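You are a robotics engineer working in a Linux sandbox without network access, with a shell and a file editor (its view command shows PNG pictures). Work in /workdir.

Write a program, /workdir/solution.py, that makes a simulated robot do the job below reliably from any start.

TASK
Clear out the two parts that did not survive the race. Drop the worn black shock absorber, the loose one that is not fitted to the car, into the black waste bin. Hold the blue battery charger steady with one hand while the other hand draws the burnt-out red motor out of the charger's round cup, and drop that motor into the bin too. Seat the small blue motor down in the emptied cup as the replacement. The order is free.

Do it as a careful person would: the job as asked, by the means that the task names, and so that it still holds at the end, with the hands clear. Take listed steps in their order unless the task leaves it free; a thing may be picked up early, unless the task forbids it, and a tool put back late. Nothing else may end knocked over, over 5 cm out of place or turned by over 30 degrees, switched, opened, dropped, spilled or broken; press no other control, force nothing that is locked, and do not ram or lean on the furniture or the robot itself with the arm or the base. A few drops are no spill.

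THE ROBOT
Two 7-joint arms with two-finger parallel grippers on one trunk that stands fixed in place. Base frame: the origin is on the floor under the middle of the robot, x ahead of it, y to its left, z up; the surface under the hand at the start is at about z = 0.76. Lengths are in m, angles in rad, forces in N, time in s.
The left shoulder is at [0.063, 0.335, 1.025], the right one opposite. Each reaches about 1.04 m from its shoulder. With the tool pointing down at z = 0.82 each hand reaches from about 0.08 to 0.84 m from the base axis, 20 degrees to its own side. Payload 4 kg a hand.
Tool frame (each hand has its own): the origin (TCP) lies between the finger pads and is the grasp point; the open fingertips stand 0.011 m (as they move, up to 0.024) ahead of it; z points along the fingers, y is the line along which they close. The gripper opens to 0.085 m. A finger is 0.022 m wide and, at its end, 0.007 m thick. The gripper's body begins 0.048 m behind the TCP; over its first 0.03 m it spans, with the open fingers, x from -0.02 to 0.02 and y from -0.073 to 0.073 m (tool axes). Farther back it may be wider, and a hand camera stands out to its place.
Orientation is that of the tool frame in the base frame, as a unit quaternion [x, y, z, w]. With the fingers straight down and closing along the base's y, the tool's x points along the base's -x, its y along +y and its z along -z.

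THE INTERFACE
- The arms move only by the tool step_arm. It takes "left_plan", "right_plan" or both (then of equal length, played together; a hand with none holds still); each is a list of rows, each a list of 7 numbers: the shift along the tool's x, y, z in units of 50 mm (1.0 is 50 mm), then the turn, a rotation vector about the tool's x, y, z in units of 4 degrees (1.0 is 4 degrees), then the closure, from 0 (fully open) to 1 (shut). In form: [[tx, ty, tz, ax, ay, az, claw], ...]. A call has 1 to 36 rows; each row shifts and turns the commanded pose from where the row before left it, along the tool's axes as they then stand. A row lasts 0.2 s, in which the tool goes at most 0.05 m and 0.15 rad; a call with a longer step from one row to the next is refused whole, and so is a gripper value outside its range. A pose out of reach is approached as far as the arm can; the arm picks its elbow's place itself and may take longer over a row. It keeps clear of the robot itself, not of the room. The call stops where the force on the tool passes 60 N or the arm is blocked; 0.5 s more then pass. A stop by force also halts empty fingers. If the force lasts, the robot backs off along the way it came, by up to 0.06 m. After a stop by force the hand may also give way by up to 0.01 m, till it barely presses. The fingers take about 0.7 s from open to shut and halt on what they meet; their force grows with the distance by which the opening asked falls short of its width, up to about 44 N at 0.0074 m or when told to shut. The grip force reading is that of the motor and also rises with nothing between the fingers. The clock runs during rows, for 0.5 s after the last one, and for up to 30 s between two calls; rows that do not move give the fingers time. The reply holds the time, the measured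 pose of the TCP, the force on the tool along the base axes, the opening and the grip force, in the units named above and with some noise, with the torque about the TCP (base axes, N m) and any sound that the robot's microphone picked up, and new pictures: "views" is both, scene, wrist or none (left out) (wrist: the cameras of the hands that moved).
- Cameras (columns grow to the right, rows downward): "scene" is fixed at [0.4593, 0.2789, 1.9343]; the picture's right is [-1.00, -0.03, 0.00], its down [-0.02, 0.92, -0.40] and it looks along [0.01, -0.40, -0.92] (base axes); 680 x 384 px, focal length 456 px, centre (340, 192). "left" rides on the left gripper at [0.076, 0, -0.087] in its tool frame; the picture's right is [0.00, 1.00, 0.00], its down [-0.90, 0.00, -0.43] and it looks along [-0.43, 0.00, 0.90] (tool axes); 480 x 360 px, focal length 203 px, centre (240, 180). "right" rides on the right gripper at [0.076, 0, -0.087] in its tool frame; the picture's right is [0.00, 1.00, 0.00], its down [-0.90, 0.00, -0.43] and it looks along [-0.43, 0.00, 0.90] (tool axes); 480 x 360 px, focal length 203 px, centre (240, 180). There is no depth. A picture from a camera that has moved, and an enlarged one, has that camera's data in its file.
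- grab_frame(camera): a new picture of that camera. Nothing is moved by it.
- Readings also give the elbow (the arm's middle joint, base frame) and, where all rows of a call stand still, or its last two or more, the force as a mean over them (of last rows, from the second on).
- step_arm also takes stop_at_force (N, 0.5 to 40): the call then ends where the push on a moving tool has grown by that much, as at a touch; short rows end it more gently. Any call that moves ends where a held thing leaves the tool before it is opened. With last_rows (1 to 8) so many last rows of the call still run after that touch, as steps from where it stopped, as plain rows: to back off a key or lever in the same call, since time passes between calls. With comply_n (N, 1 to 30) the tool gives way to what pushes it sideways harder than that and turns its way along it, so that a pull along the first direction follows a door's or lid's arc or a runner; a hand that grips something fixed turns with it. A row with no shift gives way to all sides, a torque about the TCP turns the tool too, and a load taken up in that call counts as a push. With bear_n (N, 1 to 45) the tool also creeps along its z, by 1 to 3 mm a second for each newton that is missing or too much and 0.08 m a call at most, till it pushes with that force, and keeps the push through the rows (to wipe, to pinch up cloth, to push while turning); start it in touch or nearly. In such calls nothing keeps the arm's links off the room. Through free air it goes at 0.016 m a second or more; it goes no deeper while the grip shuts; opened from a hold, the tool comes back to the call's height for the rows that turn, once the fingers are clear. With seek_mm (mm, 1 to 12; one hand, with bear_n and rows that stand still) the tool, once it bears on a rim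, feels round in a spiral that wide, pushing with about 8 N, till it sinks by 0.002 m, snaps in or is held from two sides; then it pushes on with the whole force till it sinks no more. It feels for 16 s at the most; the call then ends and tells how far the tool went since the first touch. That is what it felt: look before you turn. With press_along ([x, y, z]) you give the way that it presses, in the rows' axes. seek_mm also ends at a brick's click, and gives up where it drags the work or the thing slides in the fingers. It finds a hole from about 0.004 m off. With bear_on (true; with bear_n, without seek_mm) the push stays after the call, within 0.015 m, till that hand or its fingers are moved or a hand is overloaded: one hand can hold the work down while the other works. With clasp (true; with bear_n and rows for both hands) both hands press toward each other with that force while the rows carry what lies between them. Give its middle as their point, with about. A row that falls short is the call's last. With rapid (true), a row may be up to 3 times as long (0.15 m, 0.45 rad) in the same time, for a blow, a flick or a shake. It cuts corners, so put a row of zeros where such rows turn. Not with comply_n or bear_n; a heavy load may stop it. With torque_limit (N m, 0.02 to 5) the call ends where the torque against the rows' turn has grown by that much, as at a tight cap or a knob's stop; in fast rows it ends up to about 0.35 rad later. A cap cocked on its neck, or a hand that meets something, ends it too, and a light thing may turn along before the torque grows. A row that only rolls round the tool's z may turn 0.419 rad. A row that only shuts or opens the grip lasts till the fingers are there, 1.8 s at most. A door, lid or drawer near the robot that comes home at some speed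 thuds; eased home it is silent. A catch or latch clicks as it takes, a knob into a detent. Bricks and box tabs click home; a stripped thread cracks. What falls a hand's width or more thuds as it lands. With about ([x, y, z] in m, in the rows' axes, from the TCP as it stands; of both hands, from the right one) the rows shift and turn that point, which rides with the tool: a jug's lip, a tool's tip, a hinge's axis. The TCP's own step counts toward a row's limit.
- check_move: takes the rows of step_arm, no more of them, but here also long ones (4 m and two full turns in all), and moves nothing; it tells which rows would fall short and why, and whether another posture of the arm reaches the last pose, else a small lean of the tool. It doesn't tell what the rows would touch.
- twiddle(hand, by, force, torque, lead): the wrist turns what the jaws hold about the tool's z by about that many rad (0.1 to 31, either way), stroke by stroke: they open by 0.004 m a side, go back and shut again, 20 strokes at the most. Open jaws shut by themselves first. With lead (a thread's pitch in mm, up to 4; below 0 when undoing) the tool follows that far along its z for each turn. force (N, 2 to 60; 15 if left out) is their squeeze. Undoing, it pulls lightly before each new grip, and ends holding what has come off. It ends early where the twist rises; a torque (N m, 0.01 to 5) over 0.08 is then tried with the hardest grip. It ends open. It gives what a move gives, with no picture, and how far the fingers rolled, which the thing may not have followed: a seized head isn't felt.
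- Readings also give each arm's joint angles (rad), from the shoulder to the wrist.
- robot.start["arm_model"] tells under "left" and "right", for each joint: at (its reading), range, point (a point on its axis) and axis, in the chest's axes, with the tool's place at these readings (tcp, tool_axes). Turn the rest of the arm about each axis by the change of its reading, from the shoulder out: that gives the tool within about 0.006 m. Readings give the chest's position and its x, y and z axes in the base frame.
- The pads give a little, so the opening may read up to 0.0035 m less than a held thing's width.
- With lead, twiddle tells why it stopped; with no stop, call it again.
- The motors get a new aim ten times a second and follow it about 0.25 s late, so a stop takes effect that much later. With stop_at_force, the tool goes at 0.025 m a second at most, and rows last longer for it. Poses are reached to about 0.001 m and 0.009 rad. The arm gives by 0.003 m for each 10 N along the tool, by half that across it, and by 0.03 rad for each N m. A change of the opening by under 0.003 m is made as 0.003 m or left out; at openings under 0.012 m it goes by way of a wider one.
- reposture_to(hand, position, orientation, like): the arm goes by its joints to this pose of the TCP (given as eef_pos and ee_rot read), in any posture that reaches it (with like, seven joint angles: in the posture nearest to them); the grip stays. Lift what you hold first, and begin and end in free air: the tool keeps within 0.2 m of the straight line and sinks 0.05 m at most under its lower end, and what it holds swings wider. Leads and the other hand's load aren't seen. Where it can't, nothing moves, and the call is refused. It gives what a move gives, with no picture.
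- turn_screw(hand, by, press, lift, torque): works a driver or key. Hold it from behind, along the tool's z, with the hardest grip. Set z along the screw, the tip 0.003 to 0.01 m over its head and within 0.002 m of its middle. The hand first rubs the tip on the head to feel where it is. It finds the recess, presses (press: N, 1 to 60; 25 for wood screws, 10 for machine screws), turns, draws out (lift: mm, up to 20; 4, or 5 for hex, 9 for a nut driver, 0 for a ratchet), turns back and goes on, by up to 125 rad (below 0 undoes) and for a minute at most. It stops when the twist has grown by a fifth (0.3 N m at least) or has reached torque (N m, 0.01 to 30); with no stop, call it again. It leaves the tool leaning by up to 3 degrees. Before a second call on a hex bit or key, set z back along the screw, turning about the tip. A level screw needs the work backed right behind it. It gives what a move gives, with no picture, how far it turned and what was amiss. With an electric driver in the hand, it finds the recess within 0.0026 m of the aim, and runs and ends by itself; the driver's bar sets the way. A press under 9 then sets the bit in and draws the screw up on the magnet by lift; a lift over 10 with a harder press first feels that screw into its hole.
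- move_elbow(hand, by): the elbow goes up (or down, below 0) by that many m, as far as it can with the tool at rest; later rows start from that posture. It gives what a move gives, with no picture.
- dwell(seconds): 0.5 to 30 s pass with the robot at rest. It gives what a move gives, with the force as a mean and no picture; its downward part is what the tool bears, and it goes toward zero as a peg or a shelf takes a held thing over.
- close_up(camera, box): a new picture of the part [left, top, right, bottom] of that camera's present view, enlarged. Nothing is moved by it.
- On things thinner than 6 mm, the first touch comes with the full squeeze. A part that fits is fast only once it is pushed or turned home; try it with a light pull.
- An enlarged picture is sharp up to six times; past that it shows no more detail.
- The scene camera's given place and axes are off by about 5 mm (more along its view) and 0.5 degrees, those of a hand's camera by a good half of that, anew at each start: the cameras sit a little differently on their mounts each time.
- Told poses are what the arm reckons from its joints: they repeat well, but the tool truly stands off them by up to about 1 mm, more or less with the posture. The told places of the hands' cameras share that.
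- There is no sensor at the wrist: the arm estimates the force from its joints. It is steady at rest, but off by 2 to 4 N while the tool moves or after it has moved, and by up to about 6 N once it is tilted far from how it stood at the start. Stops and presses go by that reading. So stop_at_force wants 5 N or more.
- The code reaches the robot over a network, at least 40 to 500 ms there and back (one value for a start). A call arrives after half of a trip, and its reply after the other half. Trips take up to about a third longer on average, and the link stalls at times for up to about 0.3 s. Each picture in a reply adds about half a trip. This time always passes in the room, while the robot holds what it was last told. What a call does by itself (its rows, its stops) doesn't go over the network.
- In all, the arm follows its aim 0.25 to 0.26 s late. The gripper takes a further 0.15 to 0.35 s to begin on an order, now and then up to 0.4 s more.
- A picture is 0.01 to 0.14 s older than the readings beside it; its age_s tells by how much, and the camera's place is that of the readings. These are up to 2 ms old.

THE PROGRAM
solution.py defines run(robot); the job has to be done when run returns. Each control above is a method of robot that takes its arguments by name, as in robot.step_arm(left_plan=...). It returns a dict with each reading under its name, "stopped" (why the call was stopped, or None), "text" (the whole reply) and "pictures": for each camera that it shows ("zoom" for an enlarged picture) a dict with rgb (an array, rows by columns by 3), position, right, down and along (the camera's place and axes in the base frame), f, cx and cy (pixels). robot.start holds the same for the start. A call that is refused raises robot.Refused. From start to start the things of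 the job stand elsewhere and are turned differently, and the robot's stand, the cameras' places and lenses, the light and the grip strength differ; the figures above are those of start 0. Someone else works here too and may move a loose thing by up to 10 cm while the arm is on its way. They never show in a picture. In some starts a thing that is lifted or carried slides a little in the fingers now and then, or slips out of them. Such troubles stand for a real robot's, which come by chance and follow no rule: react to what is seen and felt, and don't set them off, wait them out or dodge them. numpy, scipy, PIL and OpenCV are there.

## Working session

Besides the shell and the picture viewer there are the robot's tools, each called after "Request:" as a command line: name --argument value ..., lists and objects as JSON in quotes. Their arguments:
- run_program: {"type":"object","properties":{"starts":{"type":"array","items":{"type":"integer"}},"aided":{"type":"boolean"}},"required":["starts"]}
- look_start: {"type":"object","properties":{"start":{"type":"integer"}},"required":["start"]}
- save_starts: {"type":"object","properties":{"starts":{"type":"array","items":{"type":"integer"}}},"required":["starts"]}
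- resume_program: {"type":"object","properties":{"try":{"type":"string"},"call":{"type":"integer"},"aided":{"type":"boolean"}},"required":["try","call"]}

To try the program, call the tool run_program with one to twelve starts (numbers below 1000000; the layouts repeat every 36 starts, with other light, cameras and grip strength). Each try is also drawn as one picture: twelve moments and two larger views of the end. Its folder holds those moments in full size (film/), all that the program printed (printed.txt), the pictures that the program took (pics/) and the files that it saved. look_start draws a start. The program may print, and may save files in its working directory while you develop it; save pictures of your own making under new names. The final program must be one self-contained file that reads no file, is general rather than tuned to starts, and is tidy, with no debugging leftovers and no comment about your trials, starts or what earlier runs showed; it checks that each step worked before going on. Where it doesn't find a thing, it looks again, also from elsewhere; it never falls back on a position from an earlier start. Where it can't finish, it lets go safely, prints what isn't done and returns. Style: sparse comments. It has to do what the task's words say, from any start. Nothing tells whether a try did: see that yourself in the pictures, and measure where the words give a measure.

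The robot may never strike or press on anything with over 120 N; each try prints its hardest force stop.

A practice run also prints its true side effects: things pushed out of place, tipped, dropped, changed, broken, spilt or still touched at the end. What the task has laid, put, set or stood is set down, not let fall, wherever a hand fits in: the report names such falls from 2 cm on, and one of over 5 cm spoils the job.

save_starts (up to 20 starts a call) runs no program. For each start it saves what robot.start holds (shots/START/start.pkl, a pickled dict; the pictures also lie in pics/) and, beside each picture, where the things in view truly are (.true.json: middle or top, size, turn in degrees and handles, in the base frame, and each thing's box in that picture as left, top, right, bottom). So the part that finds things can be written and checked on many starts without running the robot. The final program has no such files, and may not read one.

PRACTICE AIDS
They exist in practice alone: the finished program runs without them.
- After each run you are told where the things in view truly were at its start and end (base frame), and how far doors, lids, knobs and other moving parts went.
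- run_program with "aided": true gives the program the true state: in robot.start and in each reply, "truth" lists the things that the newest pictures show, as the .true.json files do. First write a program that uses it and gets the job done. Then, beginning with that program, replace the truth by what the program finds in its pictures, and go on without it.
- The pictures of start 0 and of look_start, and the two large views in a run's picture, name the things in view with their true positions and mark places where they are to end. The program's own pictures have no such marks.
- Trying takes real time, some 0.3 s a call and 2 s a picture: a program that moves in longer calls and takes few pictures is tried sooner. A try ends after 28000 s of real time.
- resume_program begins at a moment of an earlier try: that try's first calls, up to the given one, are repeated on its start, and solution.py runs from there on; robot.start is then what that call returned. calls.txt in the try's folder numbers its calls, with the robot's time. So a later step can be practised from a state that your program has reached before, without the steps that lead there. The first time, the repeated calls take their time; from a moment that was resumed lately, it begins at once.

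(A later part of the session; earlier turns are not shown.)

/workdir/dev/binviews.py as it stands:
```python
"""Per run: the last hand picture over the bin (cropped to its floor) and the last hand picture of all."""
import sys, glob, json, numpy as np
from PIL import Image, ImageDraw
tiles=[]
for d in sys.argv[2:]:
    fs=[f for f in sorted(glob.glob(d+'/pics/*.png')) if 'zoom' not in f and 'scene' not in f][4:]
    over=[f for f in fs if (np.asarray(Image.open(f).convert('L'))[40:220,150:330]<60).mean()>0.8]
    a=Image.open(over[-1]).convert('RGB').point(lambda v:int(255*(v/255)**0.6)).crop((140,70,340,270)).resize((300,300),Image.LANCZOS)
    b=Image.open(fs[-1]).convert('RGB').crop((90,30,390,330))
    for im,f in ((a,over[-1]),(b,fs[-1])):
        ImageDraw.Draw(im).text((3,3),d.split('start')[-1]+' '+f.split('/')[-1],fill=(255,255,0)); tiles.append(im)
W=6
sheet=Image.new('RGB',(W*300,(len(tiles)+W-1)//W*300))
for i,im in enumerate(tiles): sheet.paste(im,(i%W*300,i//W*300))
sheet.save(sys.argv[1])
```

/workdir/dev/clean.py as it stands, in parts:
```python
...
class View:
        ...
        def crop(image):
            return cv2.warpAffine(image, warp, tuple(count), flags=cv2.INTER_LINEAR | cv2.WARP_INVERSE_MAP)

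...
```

View /workdir/v/z046.png

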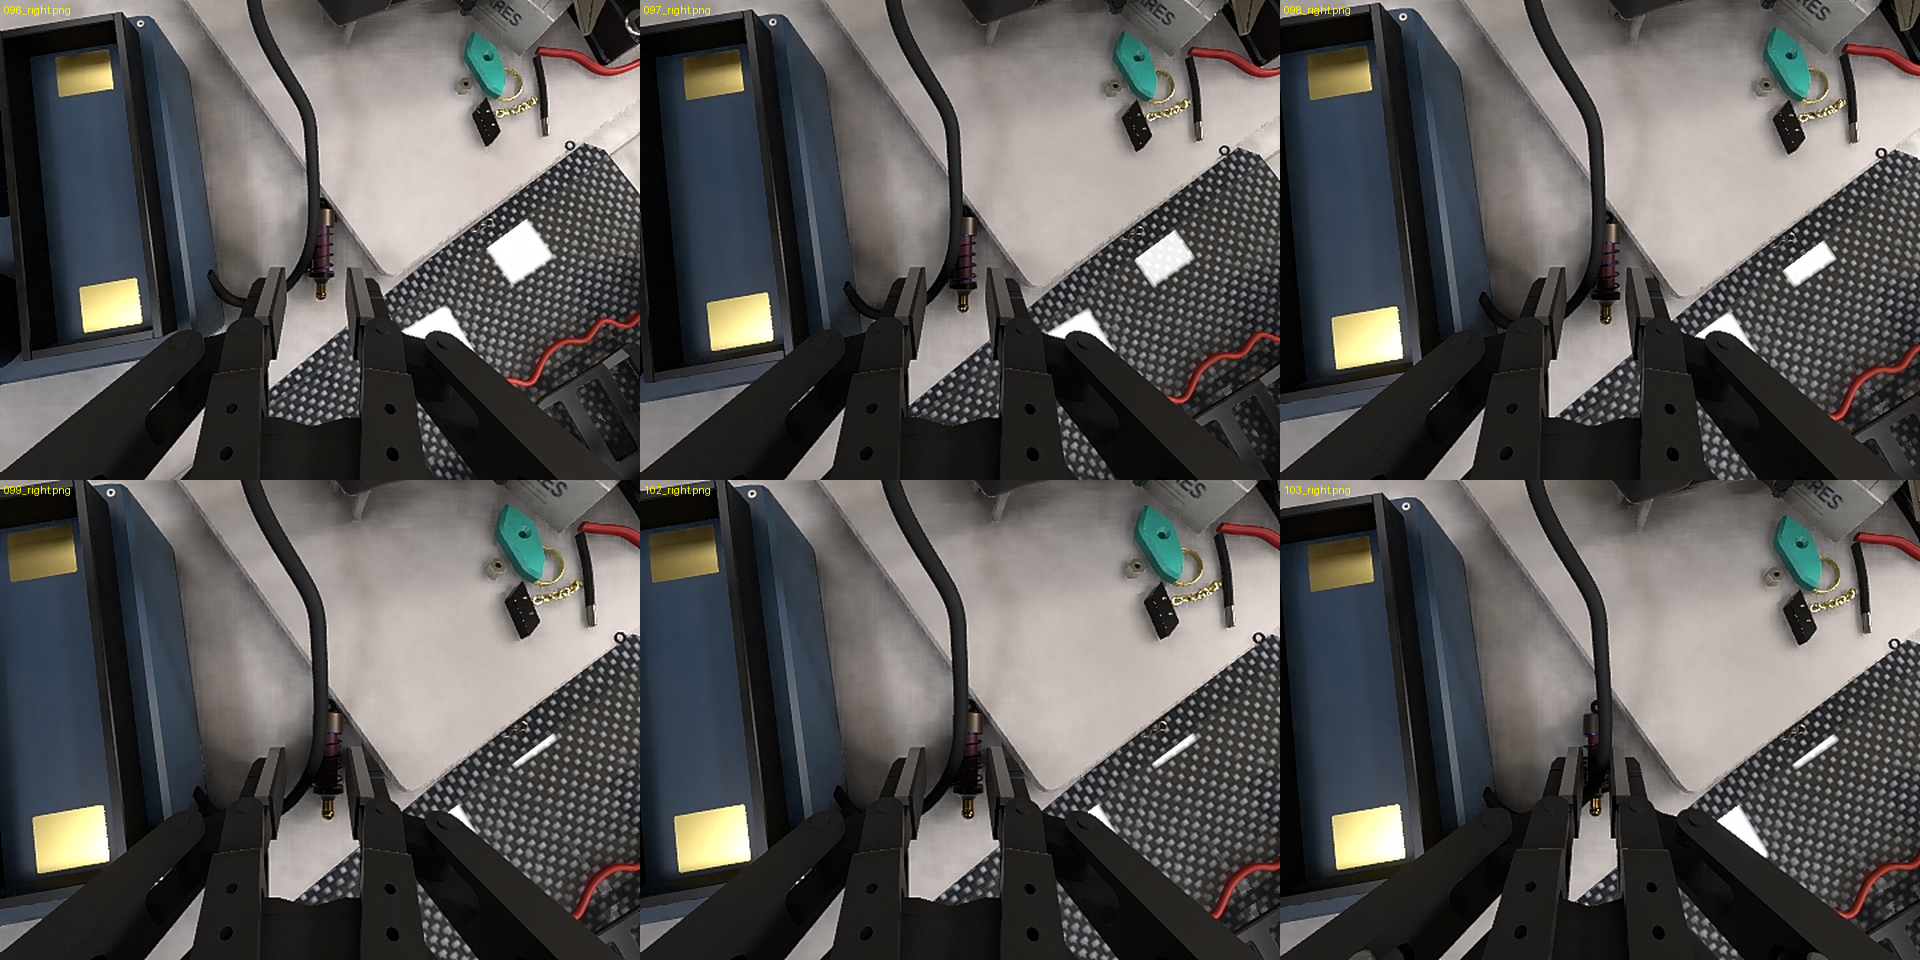

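```bash
cd /workdir; cmp solution.py dev/final_044.py && echo restored; sed -i 's|\*\*0.6)).crop((140,70,340,270))|**0.5)).crop((140,70,340,270))|' dev/binviews.py; cd runs; python ../dev/binviews.py /workdir/v/bin044.png 044_start330231 044_start373848 044_start392541 044_start386310; cd ..; python - <<'E'
from PIL import Image, ImageDraw
import glob
fs=sorted(glob.glob('runs/044_start386310/pics/*scene.png'))
print(fs)
b=Image.open('v/bin044.png')
s=Image.new('RGB',(1800,600+340)); s.paste(b,(0,0))
for i,f in enumerate(fs[-3:]):
    im=Image.open(f).convert('RGB').resize((600,339)); ImageDraw.Draw(im).text((4,4),f.split('/')[-1],fill=(255,255,0)); s.paste(im,(i*600,600))
s.save('v/bin044b.png')
E
```

```text
restored
['runs/044_start386310/pics/000_scene.png', 'runs/044_start386310/pics/001_scene.png', 'runs/044_start386310/pics/048_scene.png', 'runs/044_start386310/pics/080_scene.png']
```

View /workdir/v/bin044b.png

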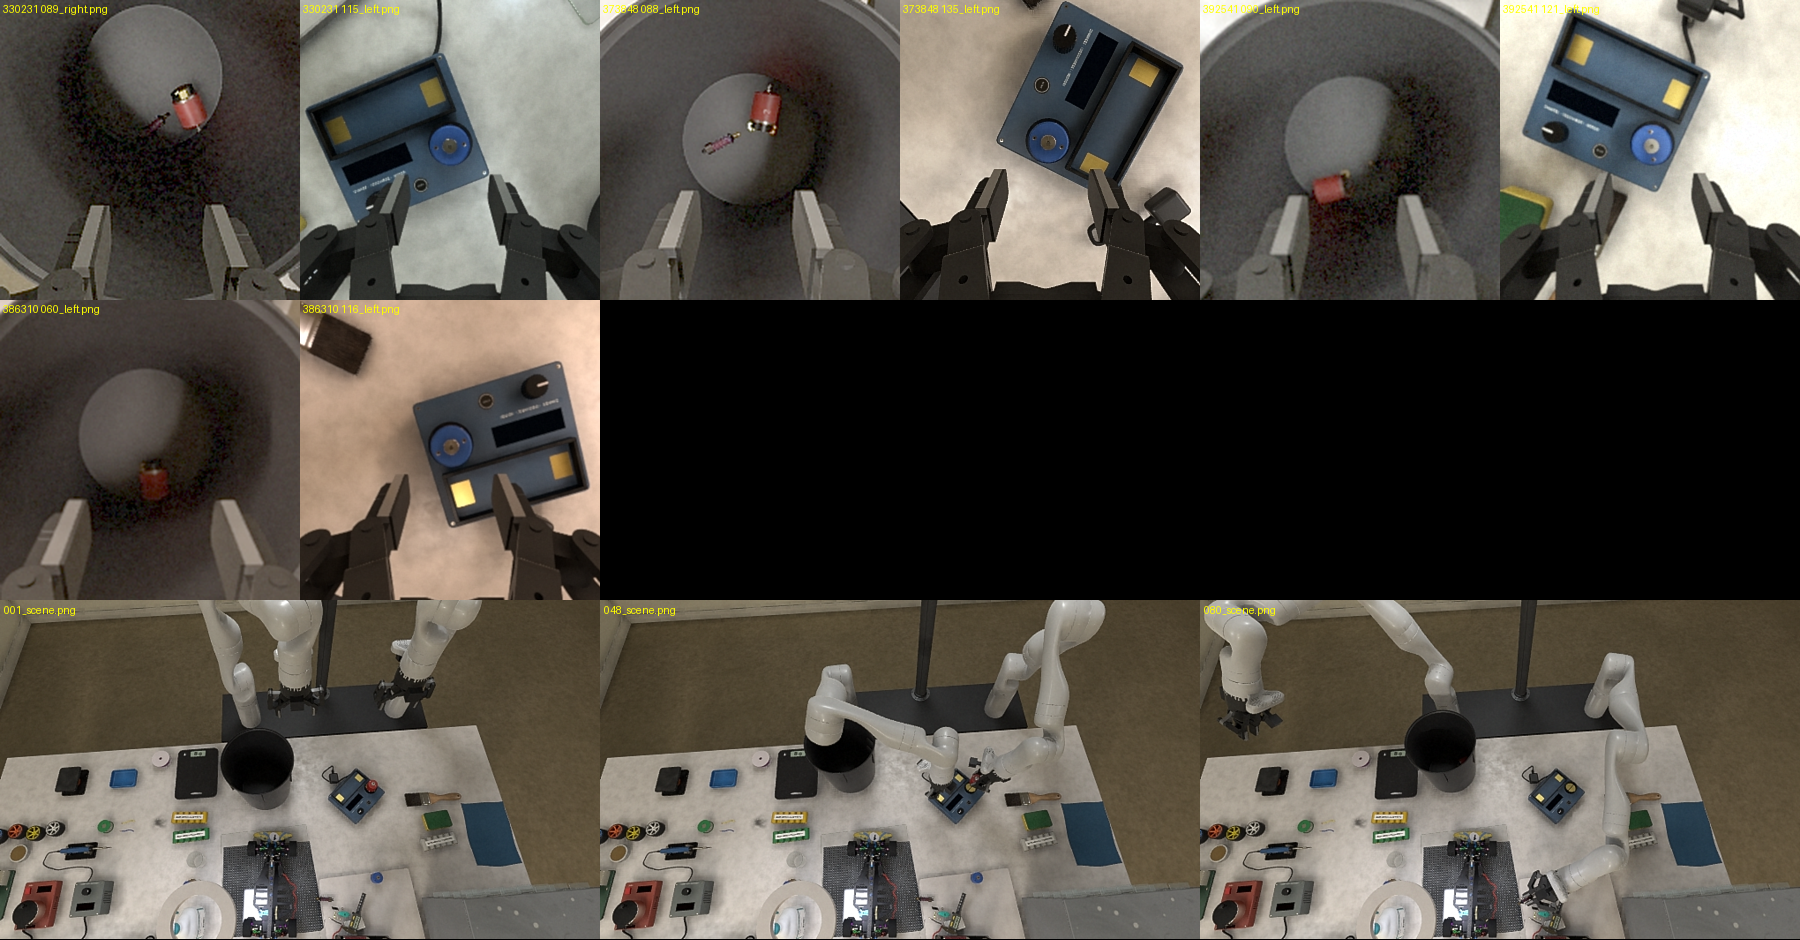

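```bash
cd /workdir; ls runs/044_start386310/pics/*left.png | tail -10; python - <<'E'
from PIL import Image, ImageDraw, ImageFilter
import glob
fs=['runs/044_start392541/pics/090_left.png']+[f for f in sorted(glob.glob('runs/044_start386310/pics/*left.png')) if 80<int(f.split('/')[-1][:3])<95]
s=Image.new('RGB',(500*len(fs),500))
for i,f in enumerate(fs):
    im=Image.open(f).convert('RGB').filter(ImageFilter.GaussianBlur(0.6)).point(lambda v:int(255*min(1,(v/110))**0.5)).crop((160,90,320,250)).resize((500,500),Image.LANCZOS); ImageDraw.Draw(im).text((4,4),f[5:],fill=(255,255,0)); s.paste(im,(i*500,0))
s.save('v/bin044c.png')
E
```

```text
runs/044_start386310/pics/068_left.png
runs/044_start386310/pics/072_left.png
runs/044_start386310/pics/075_left.png
runs/044_start386310/pics/083_left.png
runs/044_start386310/pics/089_left.png
runs/044_start386310/pics/096_left.png
runs/044_start386310/pics/100_left.png
runs/044_start386310/pics/102_left.png
runs/044_start386310/pics/108_left.png
runs/044_start386310/pics/116_left.png
```

View /workdir/v/bin044c.png

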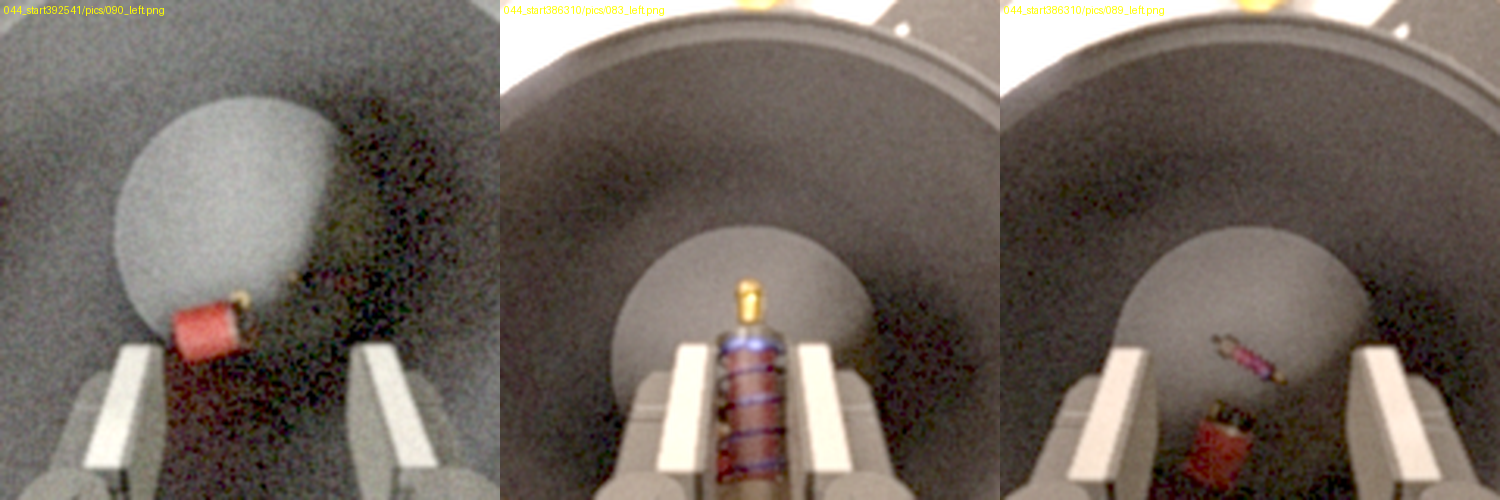

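```bash
cd /workdir; cmp solution.py dev/final_044.py && echo final; python -c "
import os
for off in (2,1):
    a=[36*(12000+off*3000+173*k)+off+3*k for k in range(12)]
    print(a,[x%36 for x in a],[x for x in a if any(d.endswith('start%d'%x) for d in os.listdir('runs'))])"
```

```text
final
[648002, 654233, 660464, 666695, 672926, 679157, 685388, 691619, 697850, 704081, 710312, 716543] [2, 5, 8, 11, 14, 17, 20, 23, 26, 29, 32, 35] []
[540001, 546232, 552463, 558694, 564925, 571156, 577387, 583618, 589849, 596080, 602311, 608542] [1, 4, 7, 10, 13, 16, 19, 22, 25, 28, 31, 34] []
```

Request:
run_program --starts '[648002,654233,660464,666695,672926,679157,685388,691619,697850,704081,710312,716543]'

```text
start 648002: the program ran to its end; ended at 270 s after 122 calls; force stops 0; side effects: none; picture: runs/047_start648002/film.png
truly, at the start (base frame, m): shock absorber middle [0.834, -0.028, 0.781], turned -90.0 degrees; waste bin middle [0.317, -0.235, 0.895], turned -164.0 degrees; battery charger middle [0.464, 0.124, 0.79], turned -157.0 degrees; electric motor middle [0.405, 0.123, 0.829], turned -157.0 degrees; electric motor middle [0.877, 0.17, 0.8], turned -43.0 degrees; charger motor cup top [0.405, 0.123, 0.802], turned -157.0 degrees; charger start key middle [0.438, 0.173, 0.802], slid to -0.0 (shut 0.0, open 0.002); charger mode dial middle [0.484, 0.191, 0.81], turned to 0.0 degrees (shut 0.0, open 120.0)
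truly, at the end (base frame, m): waste bin middle [0.317, -0.236, 0.895], turned -164.0 degrees; battery charger middle [0.464, 0.124, 0.79], turned -157.0 degrees; electric motor middle [0.405, 0.123, 0.829], turned -152.0 degrees; charger motor cup top [0.405, 0.123, 0.802], turned -157.0 degrees; front right car wheel middle [0.656, -0.127, 0.793], turned to -0.0 degrees (shut 0.0, open 360.0); front suspension arm middle [0.651, -0.162, 0.782], turned to -0.0 degrees (shut 0.0, open 6.0); front left car wheel middle [0.644, -0.276, 0.793], turned to -0.0 degrees (shut 0.0, open 360.0); front suspension arm middle [0.645, -0.241, 0.782], turned to -0.0 degrees (shut 0.0, open 6.0); charger plug middle [0.462, -0.033, 0.781], turned -90.0 degrees; model car chassis middle [0.765, -0.204, 0.817], turned -90.0 degrees
truly, parts that move: charger start key slides from 0 (shut) to 2 (open) mm: -0 at the start, -0 to -0 on the way, -0 at the end; charger mode dial turns from 0 (shut) to 120 (open) degrees: 0 at the start, 0 to 0 on the way, 0 at the end; motor shaft turns from 0 (shut) to 360 (open) degrees: -0 at the start, -0.4 to -0 on the way, 0 at the end; front right car wheel turns from 0 (shut) to 360 (open) degrees: -0 at the start, -0 to -0 on the way, -0 at the end; front suspension arm turns from 0 (shut) to 6 (open) degrees: -0 at the start, -0 to -0 on the way, -0 at the end; motor shaft turns from 0 (shut) to 360 (open) degrees: 0 at the start, 0 to 0 on the way, 0 at the end; motor shaft turns from 0 (shut) to 360 (open) degrees: -0 at the start, -0 to -0 on the way, -0 at the end; right steering hub turns from -18 (shut) to 18 (open) degrees: -0 at the start, -0 to -0 on the way, -0 at the end
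Done: the shock absorber and the red motor are in the bin, and the blue motor is in the cup.

start 654233: the program ran to its end; ended at 199 s after 106 calls; force stops 0; side effects: none; picture: runs/047_start654233/film.png
truly, at the start (base frame, m): shock absorber middle [0.834, -0.178, 0.781], turned -90.0 degrees; waste bin middle [0.324, -0.306, 0.895], turned 156.0 degrees; battery charger middle [0.601, -0.013, 0.79], turned 131.0 degrees; electric motor middle [0.582, 0.043, 0.829], turned 131.0 degrees; electric motor middle [0.961, 0.116, 0.8], turned 144.0 degrees; charger motor cup top [0.582, 0.043, 0.802], turned 131.0 degrees
truly, at the end (base frame, m): shock absorber middle [0.351, -0.229, 0.792], turned 79.0 degrees; waste bin middle [0.324, -0.306, 0.895], turned 156.0 degrees; battery charger middle [0.601, -0.013, 0.79], turned 131.0 degrees; electric motor middle [0.309, -0.262, 0.782], turned -172.0 degrees; electric motor middle [0.581, 0.043, 0.829], turned 144.0 degrees; charger motor cup top [0.582, 0.043, 0.802], turned 131.0 degrees; motor shaft middle [0.581, 0.043, 0.836], turned to 0.0 degrees (shut 0.0, open 360.0); upper washers drawer middle [0.93, 0.219, 1.008], slid to 0.0 (shut 0.0, open 0.125); charger start key middle [0.639, 0.027, 0.802], slid to -0.0 (shut 0.0, open 0.002); charger mode dial middle [0.671, -0.012, 0.81], turned to 0.0 degrees (shut 0.0, open 120.0); upper wheel nuts drawer middle [0.93, 0.316, 1.008], slid to 0.0 (shut 0.0, open 0.125); lower washers drawer middle [0.93, 0.219, 0.935], slid to 0.0 (shut 0.0, open 0.125); sponge middle [0.59, 0.28, 0.776]
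truly, parts that move: charger mode dial turns from 0 (shut) to 120 (open) degrees: 0 at the start, 0 to 0 on the way, 0 at the end; charger start key slides from 0 (shut) to 2 (open) mm: -0 at the start, -0 to -0 on the way, -0 at the end; motor shaft turns from 0 (shut) to 360 (open) degrees: -0 at the start, -0.4 to -0 on the way, 0 at the end; front right car wheel turns from 0 (shut) to 360 (open) degrees: -0 at the start, -0 to -0 on the way, -0 at the end; right steering hub turns from -18 (shut) to 18 (open) degrees: -0 at the start, -0 to -0 on the way, -0 at the end; front suspension arm turns from 0 (shut) to 6 (open) degrees: -0 at the start, -0 to -0 on the way, -0 at the end; front suspension arm turns from 0 (shut) to 6 (open) degrees: -0 at the start, -0 to -0 on the way, -0 at the end; front suspension arm turns from 0 (shut) to 6 (open) degrees: -0 at the start, -0 to -0 on the way, -0 at the end
Done: the shock absorber and the red motor are in the bin, and the blue motor is in the cup.

start 660464: the program ran to its end; ended at 190 s after 97 calls; force stops 0; side effects: none; picture: runs/047_start660464/film.png
truly, at the start (base frame, m): shock absorber middle [0.516, 0.028, 0.781], turned 90.0 degrees; waste bin middle [0.947, 0.228, 0.895], turned -104.0 degrees; battery charger middle [0.749, -0.161, 0.79], turned 135.0 degrees; electric motor middle [0.726, -0.106, 0.829], turned 135.0 degrees; electric motor middle [0.408, -0.275, 0.8], turned 28.0 degrees; charger motor cup top [0.726, -0.106, 0.802], turned 135.0 degrees; upper washers drawer middle [0.42, -0.369, 1.008], slid to 0.0 (shut 0.0, open 0.125); lower washers drawer middle [0.42, -0.369, 0.935], slid to 0.0 (shut 0.0, open 0.125); upper wheel nuts drawer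 middle [0.42, -0.466, 1.008], slid to 0.0 (shut 0.0, open 0.125); hex driver middle [0.363, -0.139, 0.849], turned 86.0 degrees; hex driver middle [0.365, -0.119, 0.849], turned 86.0 degrees; hex driver middle [0.367, -0.098, 0.849], turned 86.0 degrees; hex driver middle [0.368, -0.078, 0.849], turned 86.0 degrees; hex driver middle [0.37, -0.058, 0.849], turned 86.0 degrees; hex driver middle [0.371, -0.037, 0.849], turned 86.0 degrees; tool stand middle [0.369, -0.08, 0.861], turned 90.0 degrees
truly, at the end (base frame, m): shock absorber middle [0.979, 0.257, 0.771], turned 36.0 degrees; waste bin middle [0.952, 0.228, 0.895], turned -105.0 degrees; battery charger middle [0.749, -0.161, 0.79], turned 135.0 degrees; electric motor middle [1.008, 0.223, 0.782], turned -96.0 degrees; electric motor middle [0.727, -0.108, 0.829], turned 87.0 degrees; charger motor cup top [0.726, -0.106, 0.802], turned 135.0 degrees; drive pins drawer middle [0.42, -0.563, 1.008], slid to 0.0 (shut 0.0, open 0.125); upper wheel nuts drawer middle [0.42, -0.466, 1.008], slid to 0.0 (shut 0.0, open 0.125); upper screws drawer middle [0.42, -0.66, 1.008], slid to 0.0 (shut 0.0, open 0.125); upper washers drawer middle [0.42, -0.369, 1.008], slid to 0.0 (shut 0.0, open 0.125); shocks drawer middle [0.42, -0.563, 0.935], slid to 0.0 (shut 0.0, open 0.125); lower wheel nuts drawer middle [0.42, -0.466, 0.935], slid to 0.0 (shut 0.0, open 0.125); lower screws drawer middle [0.42, -0.66, 0.935], slid to 0.0 (shut 0.0, open 0.125); lower washers drawer middle [0.42, -0.369, 0.935], slid to 0.0 (shut 0.0, open 0.125)
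truly, parts that move: upper washers drawer slides from 0 (shut) to 125 (open) mm: 0 at the start, 0 to 0 on the way, 0 at the end; lower washers drawer slides from 0 (shut) to 125 (open) mm: 0 at the start, 0 to 0 on the way, 0 at the end; upper wheel nuts drawer slides from 0 (shut) to 125 (open) mm: 0 at the start, 0 to 0 on the way, 0 at the end; charger mode dial turns from 0 (shut) to 120 (open) degrees: 0 at the start, 0 to 0 on the way, 0 at the end; upper bearings drawer slides from 0 (shut) to 125 (open) mm: 0 at the start, 0 to 0 on the way, 0 at the end; motor shaft turns from 0 (shut) to 360 (open) degrees: -0 at the start, -1.5 to -0 on the way, -0 at the end; charger start key slides from 0 (shut) to 2 (open) mm: -0 at the start, -0 to -0 on the way, -0 at the end; lower bearings drawer slides from 0 (shut) to 125 (open) mm: 0 at the start, 0 to 0 on the way, 0 at the end
Done: the shock absorber and the red motor are in the bin, and the blue motor is in the cup.

start 666695: the program ran to its end; ended at 192 s after 97 calls; force stops 0; side effects: none; picture: runs/047_start666695/film.png
truly, at the start (base frame, m): shock absorber middle [0.884, -0.078, 0.781], turned -90.0 degrees; waste bin middle [0.393, -0.214, 0.895], turned 35.0 degrees; battery charger middle [0.593, 0.116, 0.79], turned -50.0 degrees; electric motor middle [0.611, 0.06, 0.829], turned -50.0 degrees; electric motor middle [0.86, 0.194, 0.8], turned -19.0 degrees; charger motor cup top [0.611, 0.06, 0.802], turned -50.0 degrees
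truly, at the end (base frame, m): shock absorber middle [0.359, -0.236, 0.772], turned 17.0 degrees; waste bin middle [0.393, -0.214, 0.895], turned 35.0 degrees; battery charger middle [0.593, 0.116, 0.79], turned -50.0 degrees; electric motor middle [0.459, -0.22, 0.794], turned 2.0 degrees; electric motor middle [0.611, 0.062, 0.829], turned -29.0 degrees; charger motor cup top [0.611, 0.06, 0.802], turned -50.0 degrees; motor shaft middle [0.611, 0.062, 0.836], turned to 0.0 degrees (shut 0.0, open 360.0); charger mode dial middle [0.523, 0.116, 0.81], turned to 0.0 degrees (shut 0.0, open 120.0); charger start key middle [0.554, 0.077, 0.802], slid to -0.0 (shut 0.0, open 0.002); front right car wheel middle [0.706, -0.177, 0.793], turned to -0.0 degrees (shut 0.0, open 360.0); right steering hub middle [0.709, -0.193, 0.792], turned to -0.0 degrees (shut -18.0, open 18.0); front suspension arm middle [0.701, -0.212, 0.782], turned to -0.0 degrees (shut 0.0, open 6.0); aerial nut middle [0.803, -0.258, 0.823], turned -90.0 degrees
truly, parts that move: lower washers drawer slides from 0 (shut) to 125 (open) mm: 0 at the start, 0 to 0 on the way, 0 at the end; upper washers drawer slides from 0 (shut) to 125 (open) mm: 0 at the start, 0 to 0 on the way, 0 at the end; upper bearings drawer slides from 0 (shut) to 125 (open) mm: 0 at the start, 0 to 0 on the way, 0 at the end; lower bearings drawer slides from 0 (shut) to 125 (open) mm: 0 at the start, 0 to 0 on the way, 0 at the end; motor shaft turns from 0 (shut) to 360 (open) degrees: -0 at the start, -0 to 2.3 on the way, 0 at the end; charger mode dial turns from 0 (shut) to 120 (open) degrees: 0 at the start, 0 to 0 on the way, 0 at the end; charger start key slides from 0 (shut) to 2 (open) mm: -0 at the start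, -0 to -0 on the way, -0 at the end; front right car wheel turns from 0 (shut) to 360 (open) degrees: -0 at the start, -0 to -0 on the way, -0 at the end
Done: the shock absorber and the red motor are in the bin, and the blue motor is in the cup.

start 672926: the program ran to its end; ended at 163 s after 100 calls; force stops 0; side effects: none; picture: runs/047_start672926/film.png
truly, at the start (base frame, m): shock absorber middle [0.834, -0.128, 0.781], turned -90.0 degrees; waste bin middle [0.318, -0.157, 0.895], turned -116.0 degrees; battery charger middle [0.475, 0.121, 0.79], turned -95.0 degrees; electric motor middle [0.448, 0.068, 0.829], turned -95.0 degrees; electric motor middle [0.815, 0.158, 0.8], turned 116.0 degrees; charger motor cup top [0.448, 0.068, 0.802], turned -95.0 degrees; charger mode dial middle [0.426, 0.171, 0.81], turned to 0.0 degrees (shut 0.0, open 120.0); charger start key middle [0.42, 0.121, 0.802], slid to -0.0 (shut 0.0, open 0.002)
truly, at the end (base frame, m): waste bin middle [0.319, -0.157, 0.895], turned -116.0 degrees; battery charger middle [0.475, 0.121, 0.79], turned -95.0 degrees; electric motor middle [0.448, 0.069, 0.829], turned 117.0 degrees; charger motor cup top [0.448, 0.068, 0.802], turned -95.0 degrees; motor shaft middle [0.448, 0.069, 0.836], turned to 0.0 degrees (shut 0.0, open 360.0); upper washers drawer middle [0.93, 0.269, 1.008], slid to 0.0 (shut 0.0, open 0.125); front right car wheel middle [0.656, -0.227, 0.793], turned to -0.0 degrees (shut 0.0, open 360.0); charger mode dial middle [0.426, 0.171, 0.81], turned to 0.0 degrees (shut 0.0, open 120.0); charger start key middle [0.42, 0.121, 0.802], slid to -0.0 (shut 0.0, open 0.002); charger plug middle [0.559, -0.005, 0.781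], turned -89.0 degrees; front suspension arm middle [0.651, -0.262, 0.782], turned to -0.0 degrees (shut 0.0, open 6.0); lower washers drawer middle [0.93, 0.269, 0.935], slid to 0.0 (shut 0.0, open 0.125)
truly, parts that move: charger mode dial turns from 0 (shut) to 120 (open) degrees: 0 at the start, 0 to 0 on the way, 0 at the end; charger start key slides from 0 (shut) to 2 (open) mm: -0 at the start, -0 to -0 on the way, -0 at the end; lower washers drawer slides from 0 (shut) to 125 (open) mm: 0 at the start, 0 to 0 on the way, 0 at the end; upper washers drawer slides from 0 (shut) to 125 (open) mm: 0 at the start, 0 to 0 on the way, 0 at the end; upper bearings drawer slides from 0 (shut) to 125 (open) mm: 0 at the start, 0 to 0 on the way, 0 at the end; lower bearings drawer slides from 0 (shut) to 125 (open) mm: 0 at the start, 0 to 0 on the way, 0 at the end; lower wheel nuts drawer slides from 0 (shut) to 125 (open) mm: 0 at the start, 0 to 0 on the way, 0 at the end; motor shaft turns from 0 (shut) to 360 (open) degrees: 0 at the start, 0 to 1.2 on the way, 0 at the end
Done: the shock absorber and the red motor are in the bin, and the blue motor is in the cup.

start 679157: the program ran to its end; ended at 189 s after 101 calls; force stops 0; side effects: none; picture: runs/047_start679157/film.png
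truly, at the start (base frame, m): shock absorber middle [0.516, 0.128, 0.781], turned 90.0 degrees; waste bin middle [0.957, 0.159, 0.895], turned -30.0 degrees; battery charger middle [0.7, -0.08, 0.79], turned 90.0 degrees; electric motor middle [0.722, -0.025, 0.829], turned 90.0 degrees; electric motor middle [0.369, -0.178, 0.8], turned -167.0 degrees; charger motor cup top [0.722, -0.025, 0.802], turned 90.0 degrees; upper washers drawer middle [0.42, -0.269, 1.008], slid to 0.0 (shut 0.0, open 0.125); upper wheel nuts drawer middle [0.42, -0.366, 1.008], slid to 0.0 (shut 0.0, open 0.125); lower washers drawer middle [0.42, -0.269, 0.935], slid to 0.0 (shut 0.0, open 0.125); lower wheel nuts drawer middle [0.42, -0.366, 0.935], slid to 0.0 (shut 0.0, open 0.125); drive pins drawer middle [0.42, -0.463, 1.008], slid to 0.0 (shut 0.0, open 0.125); upper bearings drawer middle [0.42, -0.269, 0.862], slid to 0.0 (shut 0.0, open 0.125); hex driver middle [0.373, 0.083, 0.849], turned 86.0 degrees; hex driver middle [0.371, 0.063, 0.849], turned 86.0 degrees; hex driver middle [0.37, 0.042, 0.849], turned 86.0 degrees; hex driver middle [0.363, -0.039, 0.849], turned 86.0 degrees
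truly, at the end (base frame, m): shock absorber middle [1.008, 0.129, 0.772], turned -168.0 degrees; waste bin middle [0.955, 0.156, 0.895], turned -31.0 degrees; battery charger middle [0.7, -0.08, 0.79], turned 90.0 degrees; electric motor middle [0.909, 0.133, 0.782], turned -42.0 degrees; electric motor middle [0.721, -0.024, 0.829], turned -115.0 degrees; charger motor cup top [0.722, -0.025, 0.802], turned 90.0 degrees; upper washers drawer middle [0.42, -0.269, 1.008], slid to 0.0 (shut 0.0, open 0.125); upper wheel nuts drawer middle [0.42, -0.366, 1.008], slid to 0.0 (shut 0.0, open 0.125); lower washers drawer middle [0.42, -0.269, 0.935], slid to 0.0 (shut 0.0, open 0.125)
truly, parts that move: upper washers drawer slides from 0 (shut) to 125 (open) mm: 0 at the start, 0 to 0 on the way, 0 at the end; upper wheel nuts drawer slides from 0 (shut) to 125 (open) mm: 0 at the start, 0 to 0 on the way, 0 at the end; lower washers drawer slides from 0 (shut) to 125 (open) mm: 0 at the start, 0 to 0 on the way, 0 at the end; lower wheel nuts drawer slides from 0 (shut) to 125 (open) mm: 0 at the start, 0 to 0 on the way, 0 at the end; drive pins drawer slides from 0 (shut) to 125 (open) mm: 0 at the start, 0 to 0 on the way, 0 at the end; upper bearings drawer slides from 0 (shut) to 125 (open) mm: 0 at the start, 0 to 0 on the way, 0 at the end; motor shaft turns from 0 (shut) to 360 (open) degrees: 0 at the start, 0 to 6.4 on the way, -0 at the end; upper spur gears drawer slides from 0 (shut) to 125 (open) mm: 0 at the start, 0 to 0 on the way, 0 at the end
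Done: the shock absorber and the red motor are in the bin, and the blue motor is in the cup.

start 685388: the program ran to its end; ended at 214 s after 102 calls; force stops 0; side effects: none; picture: runs/047_start685388/film.png
truly, at the start (base frame, m): shock absorber middle [0.834, -0.128, 0.781], turned -90.0 degrees; waste bin middle [0.407, -0.223, 0.895], turned -116.0 degrees; battery charger middle [0.514, 0.046, 0.79], turned -180.0 degrees; electric motor middle [0.459, 0.068, 0.829], turned -180.0 degrees; electric motor middle [0.948, 0.14, 0.8], turned -78.0 degrees; charger motor cup top [0.459, 0.068, 0.802], turned -180.0 degrees
truly, at the end (base frame, m): shock absorber middle [0.406, -0.264, 0.772], turned 44.0 degrees; waste bin middle [0.407, -0.221, 0.895], turned -116.0 degrees; battery charger middle [0.514, 0.046, 0.79], turned -180.0 degrees; electric motor middle [0.416, -0.157, 0.791], turned -163.0 degrees; electric motor middle [0.459, 0.067, 0.829], turned -53.0 degrees; charger motor cup top [0.459, 0.068, 0.802], turned -180.0 degrees; charger mode dial middle [0.559, 0.1, 0.81], turned to 0.0 degrees (shut 0.0, open 120.0); motor shaft middle [0.459, 0.067, 0.836], turned to -0.0 degrees (shut 0.0, open 360.0); charger start key middle [0.509, 0.101, 0.802], slid to -0.0 (shut 0.0, open 0.002); upper washers drawer middle [0.93, 0.269, 1.008], slid to 0.0 (shut 0.0, open 0.125); charger plug middle [0.48, -0.097, 0.781], turned -92.0 degrees; battery charger cord middle [0.46, -0.092, 0.783]; lower washers drawer middle [0.93, 0.269, 0.935], slid to 0.0 (shut 0.0, open 0.125)
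truly, parts that move: motor shaft turns from 0 (shut) to 360 (open) degrees: -0 at the start, -0 to 0.2 on the way, -0 at the end; charger mode dial turns from 0 (shut) to 120 (open) degrees: 0 at the start, 0 to 0 on the way, 0 at the end; front right car wheel turns from 0 (shut) to 360 (open) degrees: -0 at the start, -0 to -0 on the way, -0 at the end; front suspension arm turns from 0 (shut) to 6 (open) degrees: -0 at the start, -0 to -0 on the way, -0 at the end; charger start key slides from 0 (shut) to 2 (open) mm: -0 at the start, -0 to -0 on the way, -0 at the end; front suspension arm turns from 0 (shut) to 6 (open) degrees: -0 at the start, -0 to -0 on the way, -0 at the end; front suspension arm turns from 0 (shut) to 6 (open) degrees: -0 at the start, -0 to -0 on the way, -0 at the end; left steering hub turns from -18 (shut) to 18 (open) degrees: -0 at the start, -0 to -0 on the way, -0 at the end
Done: the shock absorber and the red motor are in the bin, and the blue motor is in the cup.

start 691619: the program ran to its end; ended at 179 s after 97 calls; force stops 0; side effects: none; picture: runs/047_start691619/film.png
truly, at the start (base frame, m): shock absorber middle [0.884, -0.128, 0.781], turned -90.0 degrees; waste bin middle [0.369, -0.281, 0.895], turned 20.0 degrees; battery charger middle [0.6, 0.036, 0.79], turned -107.0 degrees; electric motor middle [0.563, -0.01, 0.829], turned -107.0 degrees; electric motor middle [0.857, 0.106, 0.8], turned 171.0 degrees; charger motor cup top [0.563, -0.01, 0.802], turned -107.0 degrees
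truly, at the end (base frame, m): waste bin middle [0.369, -0.282, 0.895], turned 20.0 degrees; battery charger middle [0.6, 0.036, 0.79], turned -107.0 degrees; electric motor middle [0.564, -0.01, 0.829], turned 171.0 degrees; charger motor cup top [0.563, -0.01, 0.802], turned -107.0 degrees; charger mode dial middle [0.561, 0.095, 0.81], turned to 0.0 degrees (shut 0.0, open 120.0); motor shaft middle [0.564, -0.01, 0.836], turned to 0.0 degrees (shut 0.0, open 360.0); charger start key middle [0.546, 0.047, 0.802], slid to -0.0 (shut 0.0, open 0.002); battery pack middle [0.555, -0.62, 0.771], turned -94.0 degrees
truly, parts that move: lower washers drawer slides from 0 (shut) to 125 (open) mm: 0 at the start, 0 to 0 on the way, 0 at the end; motor shaft turns from 0 (shut) to 360 (open) degrees: -0 at the start, -0 to 4.3 on the way, 0 at the end; upper washers drawer slides from 0 (shut) to 125 (open) mm: 0 at the start, 0 to 0 on the way, 0 at the end; upper bearings drawer slides from 0 (shut) to 125 (open) mm: 0 at the start, 0 to 0 on the way, 0 at the end; lower bearings drawer slides from 0 (shut) to 125 (open) mm: 0 at the start, 0 to 0 on the way, 0 at the end; lower wheel nuts drawer slides from 0 (shut) to 125 (open) mm: 0 at the start, 0 to 0 on the way, 0 at the end; charger mode dial turns from 0 (shut) to 120 (open) degrees: 0 at the start, 0 to 0 on the way, 0 at the end; charger start key slides from 0 (shut) to 2 (open) mm: -0 at the start, -0 to -0 on the way, -0 at the end
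Done: the shock absorber and the red motor are in the bin, and the blue motor is in the cup.

start 697850: the program ran to its end; ended at 179 s after 94 calls; force stops 0; side effects: none; picture: runs/047_start697850/film.png
truly, at the start (base frame, m): shock absorber middle [0.834, -0.028, 0.781], turned -90.0 degrees; waste bin middle [0.423, -0.206, 0.895], turned 95.0 degrees; battery charger middle [0.45, 0.201, 0.79], turned 126.0 degrees; electric motor middle [0.436, 0.258, 0.829], turned 126.0 degrees; electric motor middle [0.966, 0.23, 0.8], turned 64.0 degrees; charger motor cup top [0.436, 0.258, 0.802], turned 126.0 degrees; charger plug middle [0.35, 0.131, 0.78], turned -113.0 degrees
truly, at the end (base frame, m): shock absorber middle [0.431, -0.233, 0.771], turned -111.0 degrees; waste bin middle [0.423, -0.206, 0.895], turned 95.0 degrees; battery charger middle [0.45, 0.201, 0.79], turned 126.0 degrees; electric motor middle [0.432, -0.144, 0.79], turned 153.0 degrees; electric motor middle [0.436, 0.258, 0.829], turned 129.0 degrees; charger motor cup top [0.436, 0.259, 0.802], turned 126.0 degrees; charger mode dial middle [0.521, 0.196, 0.81], turned to 0.0 degrees (shut 0.0, open 120.0); motor shaft middle [0.436, 0.258, 0.836], turned to -0.0 degrees (shut 0.0, open 360.0); charger start key middle [0.492, 0.237, 0.802], slid to -0.0 (shut 0.0, open 0.002)
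truly, parts that move: upper washers drawer slides from 0 (shut) to 125 (open) mm: 0 at the start, 0 to 0 on the way, 0 at the end; upper wheel nuts drawer slides from 0 (shut) to 125 (open) mm: 0 at the start, 0 to 0 on the way, 0 at the end; charger mode dial turns from 0 (shut) to 120 (open) degrees: 0 at the start, 0 to 0 on the way, 0 at the end; charger start key slides from 0 (shut) to 2 (open) mm: -0 at the start, -0 to -0 on the way, -0 at the end; front right car wheel turns from 0 (shut) to 360 (open) degrees: -0 at the start, -0 to -0 on the way, -0 at the end; front suspension arm turns from 0 (shut) to 6 (open) degrees: -0 at the start, -0 to -0 on the way, -0 at the end; front suspension arm turns from 0 (shut) to 6 (open) degrees: -0 at the start, -0 to -0 on the way, -0 at the end; motor shaft turns from 0 (shut) to 360 (open) degrees: 0 at the start, -0.1 to 0 on the way, -0 at the end
Done: the shock absorber and the red motor are in the bin, and the blue motor is in the cup.

start 704081: the program ran to its end; ended at 221 s after 125 calls; force stops 0; side effects: bin was pushed out of place; picture: runs/047_start704081/film.png
truly, at the start (base frame, m): shock absorber middle [0.834, 0.322, 0.781], turned -90.0 degrees; waste bin middle [0.292, 0.123, 0.895], turned 23.0 degrees; battery charger middle [0.625, 0.47, 0.79], turned 159.0 degrees; electric motor middle [0.581, 0.51, 0.829], turned 159.0 degrees; electric motor middle [0.987, 0.623, 0.8], turned -31.0 degrees; charger motor cup top [0.581, 0.51, 0.802], turned 159.0 degrees
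truly, at the end (base frame, m): waste bin middle [0.344, 0.091, 0.895], turned 16.0 degrees; battery charger middle [0.625, 0.465, 0.79], turned 157.0 degrees; electric motor middle [0.584, 0.506, 0.829], turned 44.0 degrees; charger motor cup top [0.583, 0.507, 0.802], turned 157.0 degrees; spray bottle trigger middle [0.835, -0.122, 0.985], turned to -0.0 degrees (shut 0.0, open 20.0); oil bottle cap middle [0.755, -0.13, 0.863], turned -90.0 degrees; measuring cup middle [0.67, -0.125, 0.79], turned -90.0 degrees; battery pack middle [0.575, -0.16, 0.771], turned -87.0 degrees; shock oil bottle middle [0.755, -0.13, 0.814], turned -90.0 degrees; battery pack middle [0.505, -0.17, 0.771], turned -94.0 degrees; spray bottle middle [0.872, -0.122, 0.895], turned 0.0 degrees
truly, parts that move: charger mode dial turns from 0 (shut) to 120 (open) degrees: 0 at the start, 0 to 0 on the way, 0 at the end; front right car wheel turns from 0 (shut) to 360 (open) degrees: -0 at the start, -0 to -0 on the way, -0 at the end; front suspension arm turns from 0 (shut) to 6 (open) degrees: -0 at the start, -0 to -0 on the way, -0 at the end; motor shaft turns from 0 (shut) to 360 (open) degrees: -0 at the start, -0.1 to -0 on the way, 0 at the end; charger start key slides from 0 (shut) to 2 (open) mm: -0 at the start, -0 to -0 on the way, -0 at the end; front left car wheel turns from 0 (shut) to 360 (open) degrees: -0 at the start, -0 to -0 on the way, -0 at the end; upper washers drawer slides from 0 (shut) to 125 (open) mm: 0 at the start, 0 to 0 on the way, 0 at the end; upper wheel nuts drawer slides from 0 (shut) to 125 (open) mm: 0 at the start, 0 to 0 on the way, 0 at the end
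Done: the shock absorber and the red motor are in the bin, and the blue motor is in the cup.

start 710312: the program ran to its end; ended at 182 s after 95 calls; force stops 0; side effects: none; picture: runs/047_start710312/film.png
truly, at the start (base frame, m): shock absorber middle [0.834, -0.078, 0.781], turned -90.0 degrees; waste bin middle [0.345, -0.193, 0.895], turned -141.0 degrees; battery charger middle [0.483, 0.11, 0.79], turned -118.0 degrees; electric motor middle [0.438, 0.072, 0.829], turned -118.0 degrees; electric motor middle [0.902, 0.189, 0.8], turned -168.0 degrees; charger motor cup top [0.438, 0.072, 0.802], turned -118.0 degrees; charger mode dial middle [0.456, 0.175, 0.81], turned to 0.0 degrees (shut 0.0, open 120.0); charger start key middle [0.432, 0.131, 0.802], slid to -0.0 (shut 0.0, open 0.002)
truly, at the end (base frame, m): waste bin middle [0.344, -0.196, 0.895], turned -141.0 degrees; battery charger middle [0.483, 0.11, 0.79], turned -118.0 degrees; electric motor middle [0.439, 0.073, 0.829], turned -173.0 degrees; charger motor cup top [0.438, 0.072, 0.802], turned -118.0 degrees; motor shaft middle [0.439, 0.073, 0.836], turned to 0.0 degrees (shut 0.0, open 360.0); charger mode dial middle [0.457, 0.175, 0.81], turned to 0.0 degrees (shut 0.0, open 120.0); front right car wheel middle [0.656, -0.177, 0.793], turned to -0.0 degrees (shut 0.0, open 360.0); front suspension arm middle [0.651, -0.212, 0.782], turned to -0.0 degrees (shut 0.0, open 6.0); charger start key middle [0.432, 0.131, 0.802], slid to -0.0 (shut 0.0, open 0.002); upper washers drawer middle [0.93, 0.319, 1.008], slid to 0.0 (shut 0.0, open 0.125); charger plug middle [0.528, -0.038, 0.779], turned -87.0 degrees; battery charger cord middle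 [0.518, -0.04, 0.773]; front suspension arm middle [0.645, -0.291, 0.782], turned to -0.0 degrees (shut 0.0, open 6.0); front left car wheel middle [0.644, -0.326, 0.793], turned to -0.0 degrees (shut 0.0, open 360.0)
truly, parts that move: charger mode dial turns from 0 (shut) to 120 (open) degrees: 0 at the start, 0 to 0 on the way, 0 at the end; charger start key slides from 0 (shut) to 2 (open) mm: -0 at the start, -0 to -0 on the way, -0 at the end; motor shaft turns from 0 (shut) to 360 (open) degrees: 0 at the start, 0 to 3.6 on the way, 0 at the end; front right car wheel turns from 0 (shut) to 360 (open) degrees: -0 at the start, -0 to -0 on the way, -0 at the end; motor shaft turns from 0 (shut) to 360 (open) degrees: 0 at the start, 0 to 0 on the way, 0 at the end; motor shaft turns from 0 (shut) to 360 (open) degrees: 0 at the start, 0 to 0 on the way, 0 at the end; front suspension arm turns from 0 (shut) to 6 (open) degrees: -0 at the start, -0 to -0 on the way, -0 at the end; front left car wheel turns from 0 (shut) to 360 (open) degrees: -0 at the start, -0 to -0 on the way, -0 at the end
Done: the shock absorber and the red motor are in the bin, and the blue motor is in the cup.

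start 716543: the program ran to its end; ended at 270 s after 149 calls; force stops 0; side effects: none; picture: runs/047_start716543/film.png
truly, at the start (base frame, m): shock absorber middle [0.934, -0.078, 0.781], turned -90.0 degrees; waste bin middle [0.466, -0.209, 0.895], turned -72.0 degrees; battery charger middle [0.665, 0.076, 0.79], turned 8.0 degrees; electric motor middle [0.723, 0.062, 0.829], turned 8.0 degrees; electric motor middle [0.998, 0.159, 0.8], turned -22.0 degrees; charger motor cup top [0.723, 0.061, 0.802], turned 8.0 degrees
truly, at the end (base frame, m): shock absorber middle [0.427, -0.172, 0.772], turned -29.0 degrees; waste bin middle [0.466, -0.209, 0.895], turned -72.0 degrees; battery charger middle [0.665, 0.076, 0.79], turned 8.0 degrees; electric motor middle [0.509, -0.234, 0.782], turned 69.0 degrees; electric motor middle [0.723, 0.063, 0.829], turned -51.0 degrees; charger motor cup top [0.722, 0.062, 0.802], turned 8.0 degrees; paint brush middle [0.6, 0.39, 0.768], turned -90.0 degrees; kitchen scale middle [0.42, -0.55, 0.769], turned -90.0 degrees
truly, parts that move: charger start key slides from 0 (shut) to 2 (open) mm: -0 at the start, -0 to -0 on the way, -0 at the end; motor shaft turns from 0 (shut) to 360 (open) degrees: -0 at the start, -0.4 to -0 on the way, 0 at the end; motor shaft turns from 0 (shut) to 360 (open) degrees: -0 at the start, -0 to -0 on the way, -0 at the end; motor shaft turns from 0 (shut) to 360 (open) degrees: 0 at the start, 0 to 0 on the way, 0 at the end; upper washers drawer slides from 0 (shut) to 125 (open) mm: 0 at the start, 0 to 0 on the way, 0 at the end; lower washers drawer slides from 0 (shut) to 125 (open) mm: 0 at the start, 0 to 0 on the way, 0 at the end;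 charger mode dial turns from 0 (shut) to 120 (open) degrees: 0 at the start, 0 to 0 on the way, 0 at the end; front right car wheel turns from 0 (shut) to 360 (open) degrees: -0 at the start, -0 to -0 on the way, -0 at the end
Done: the shock absorber and the red motor are in the bin, and the blue motor is in the cup.
```

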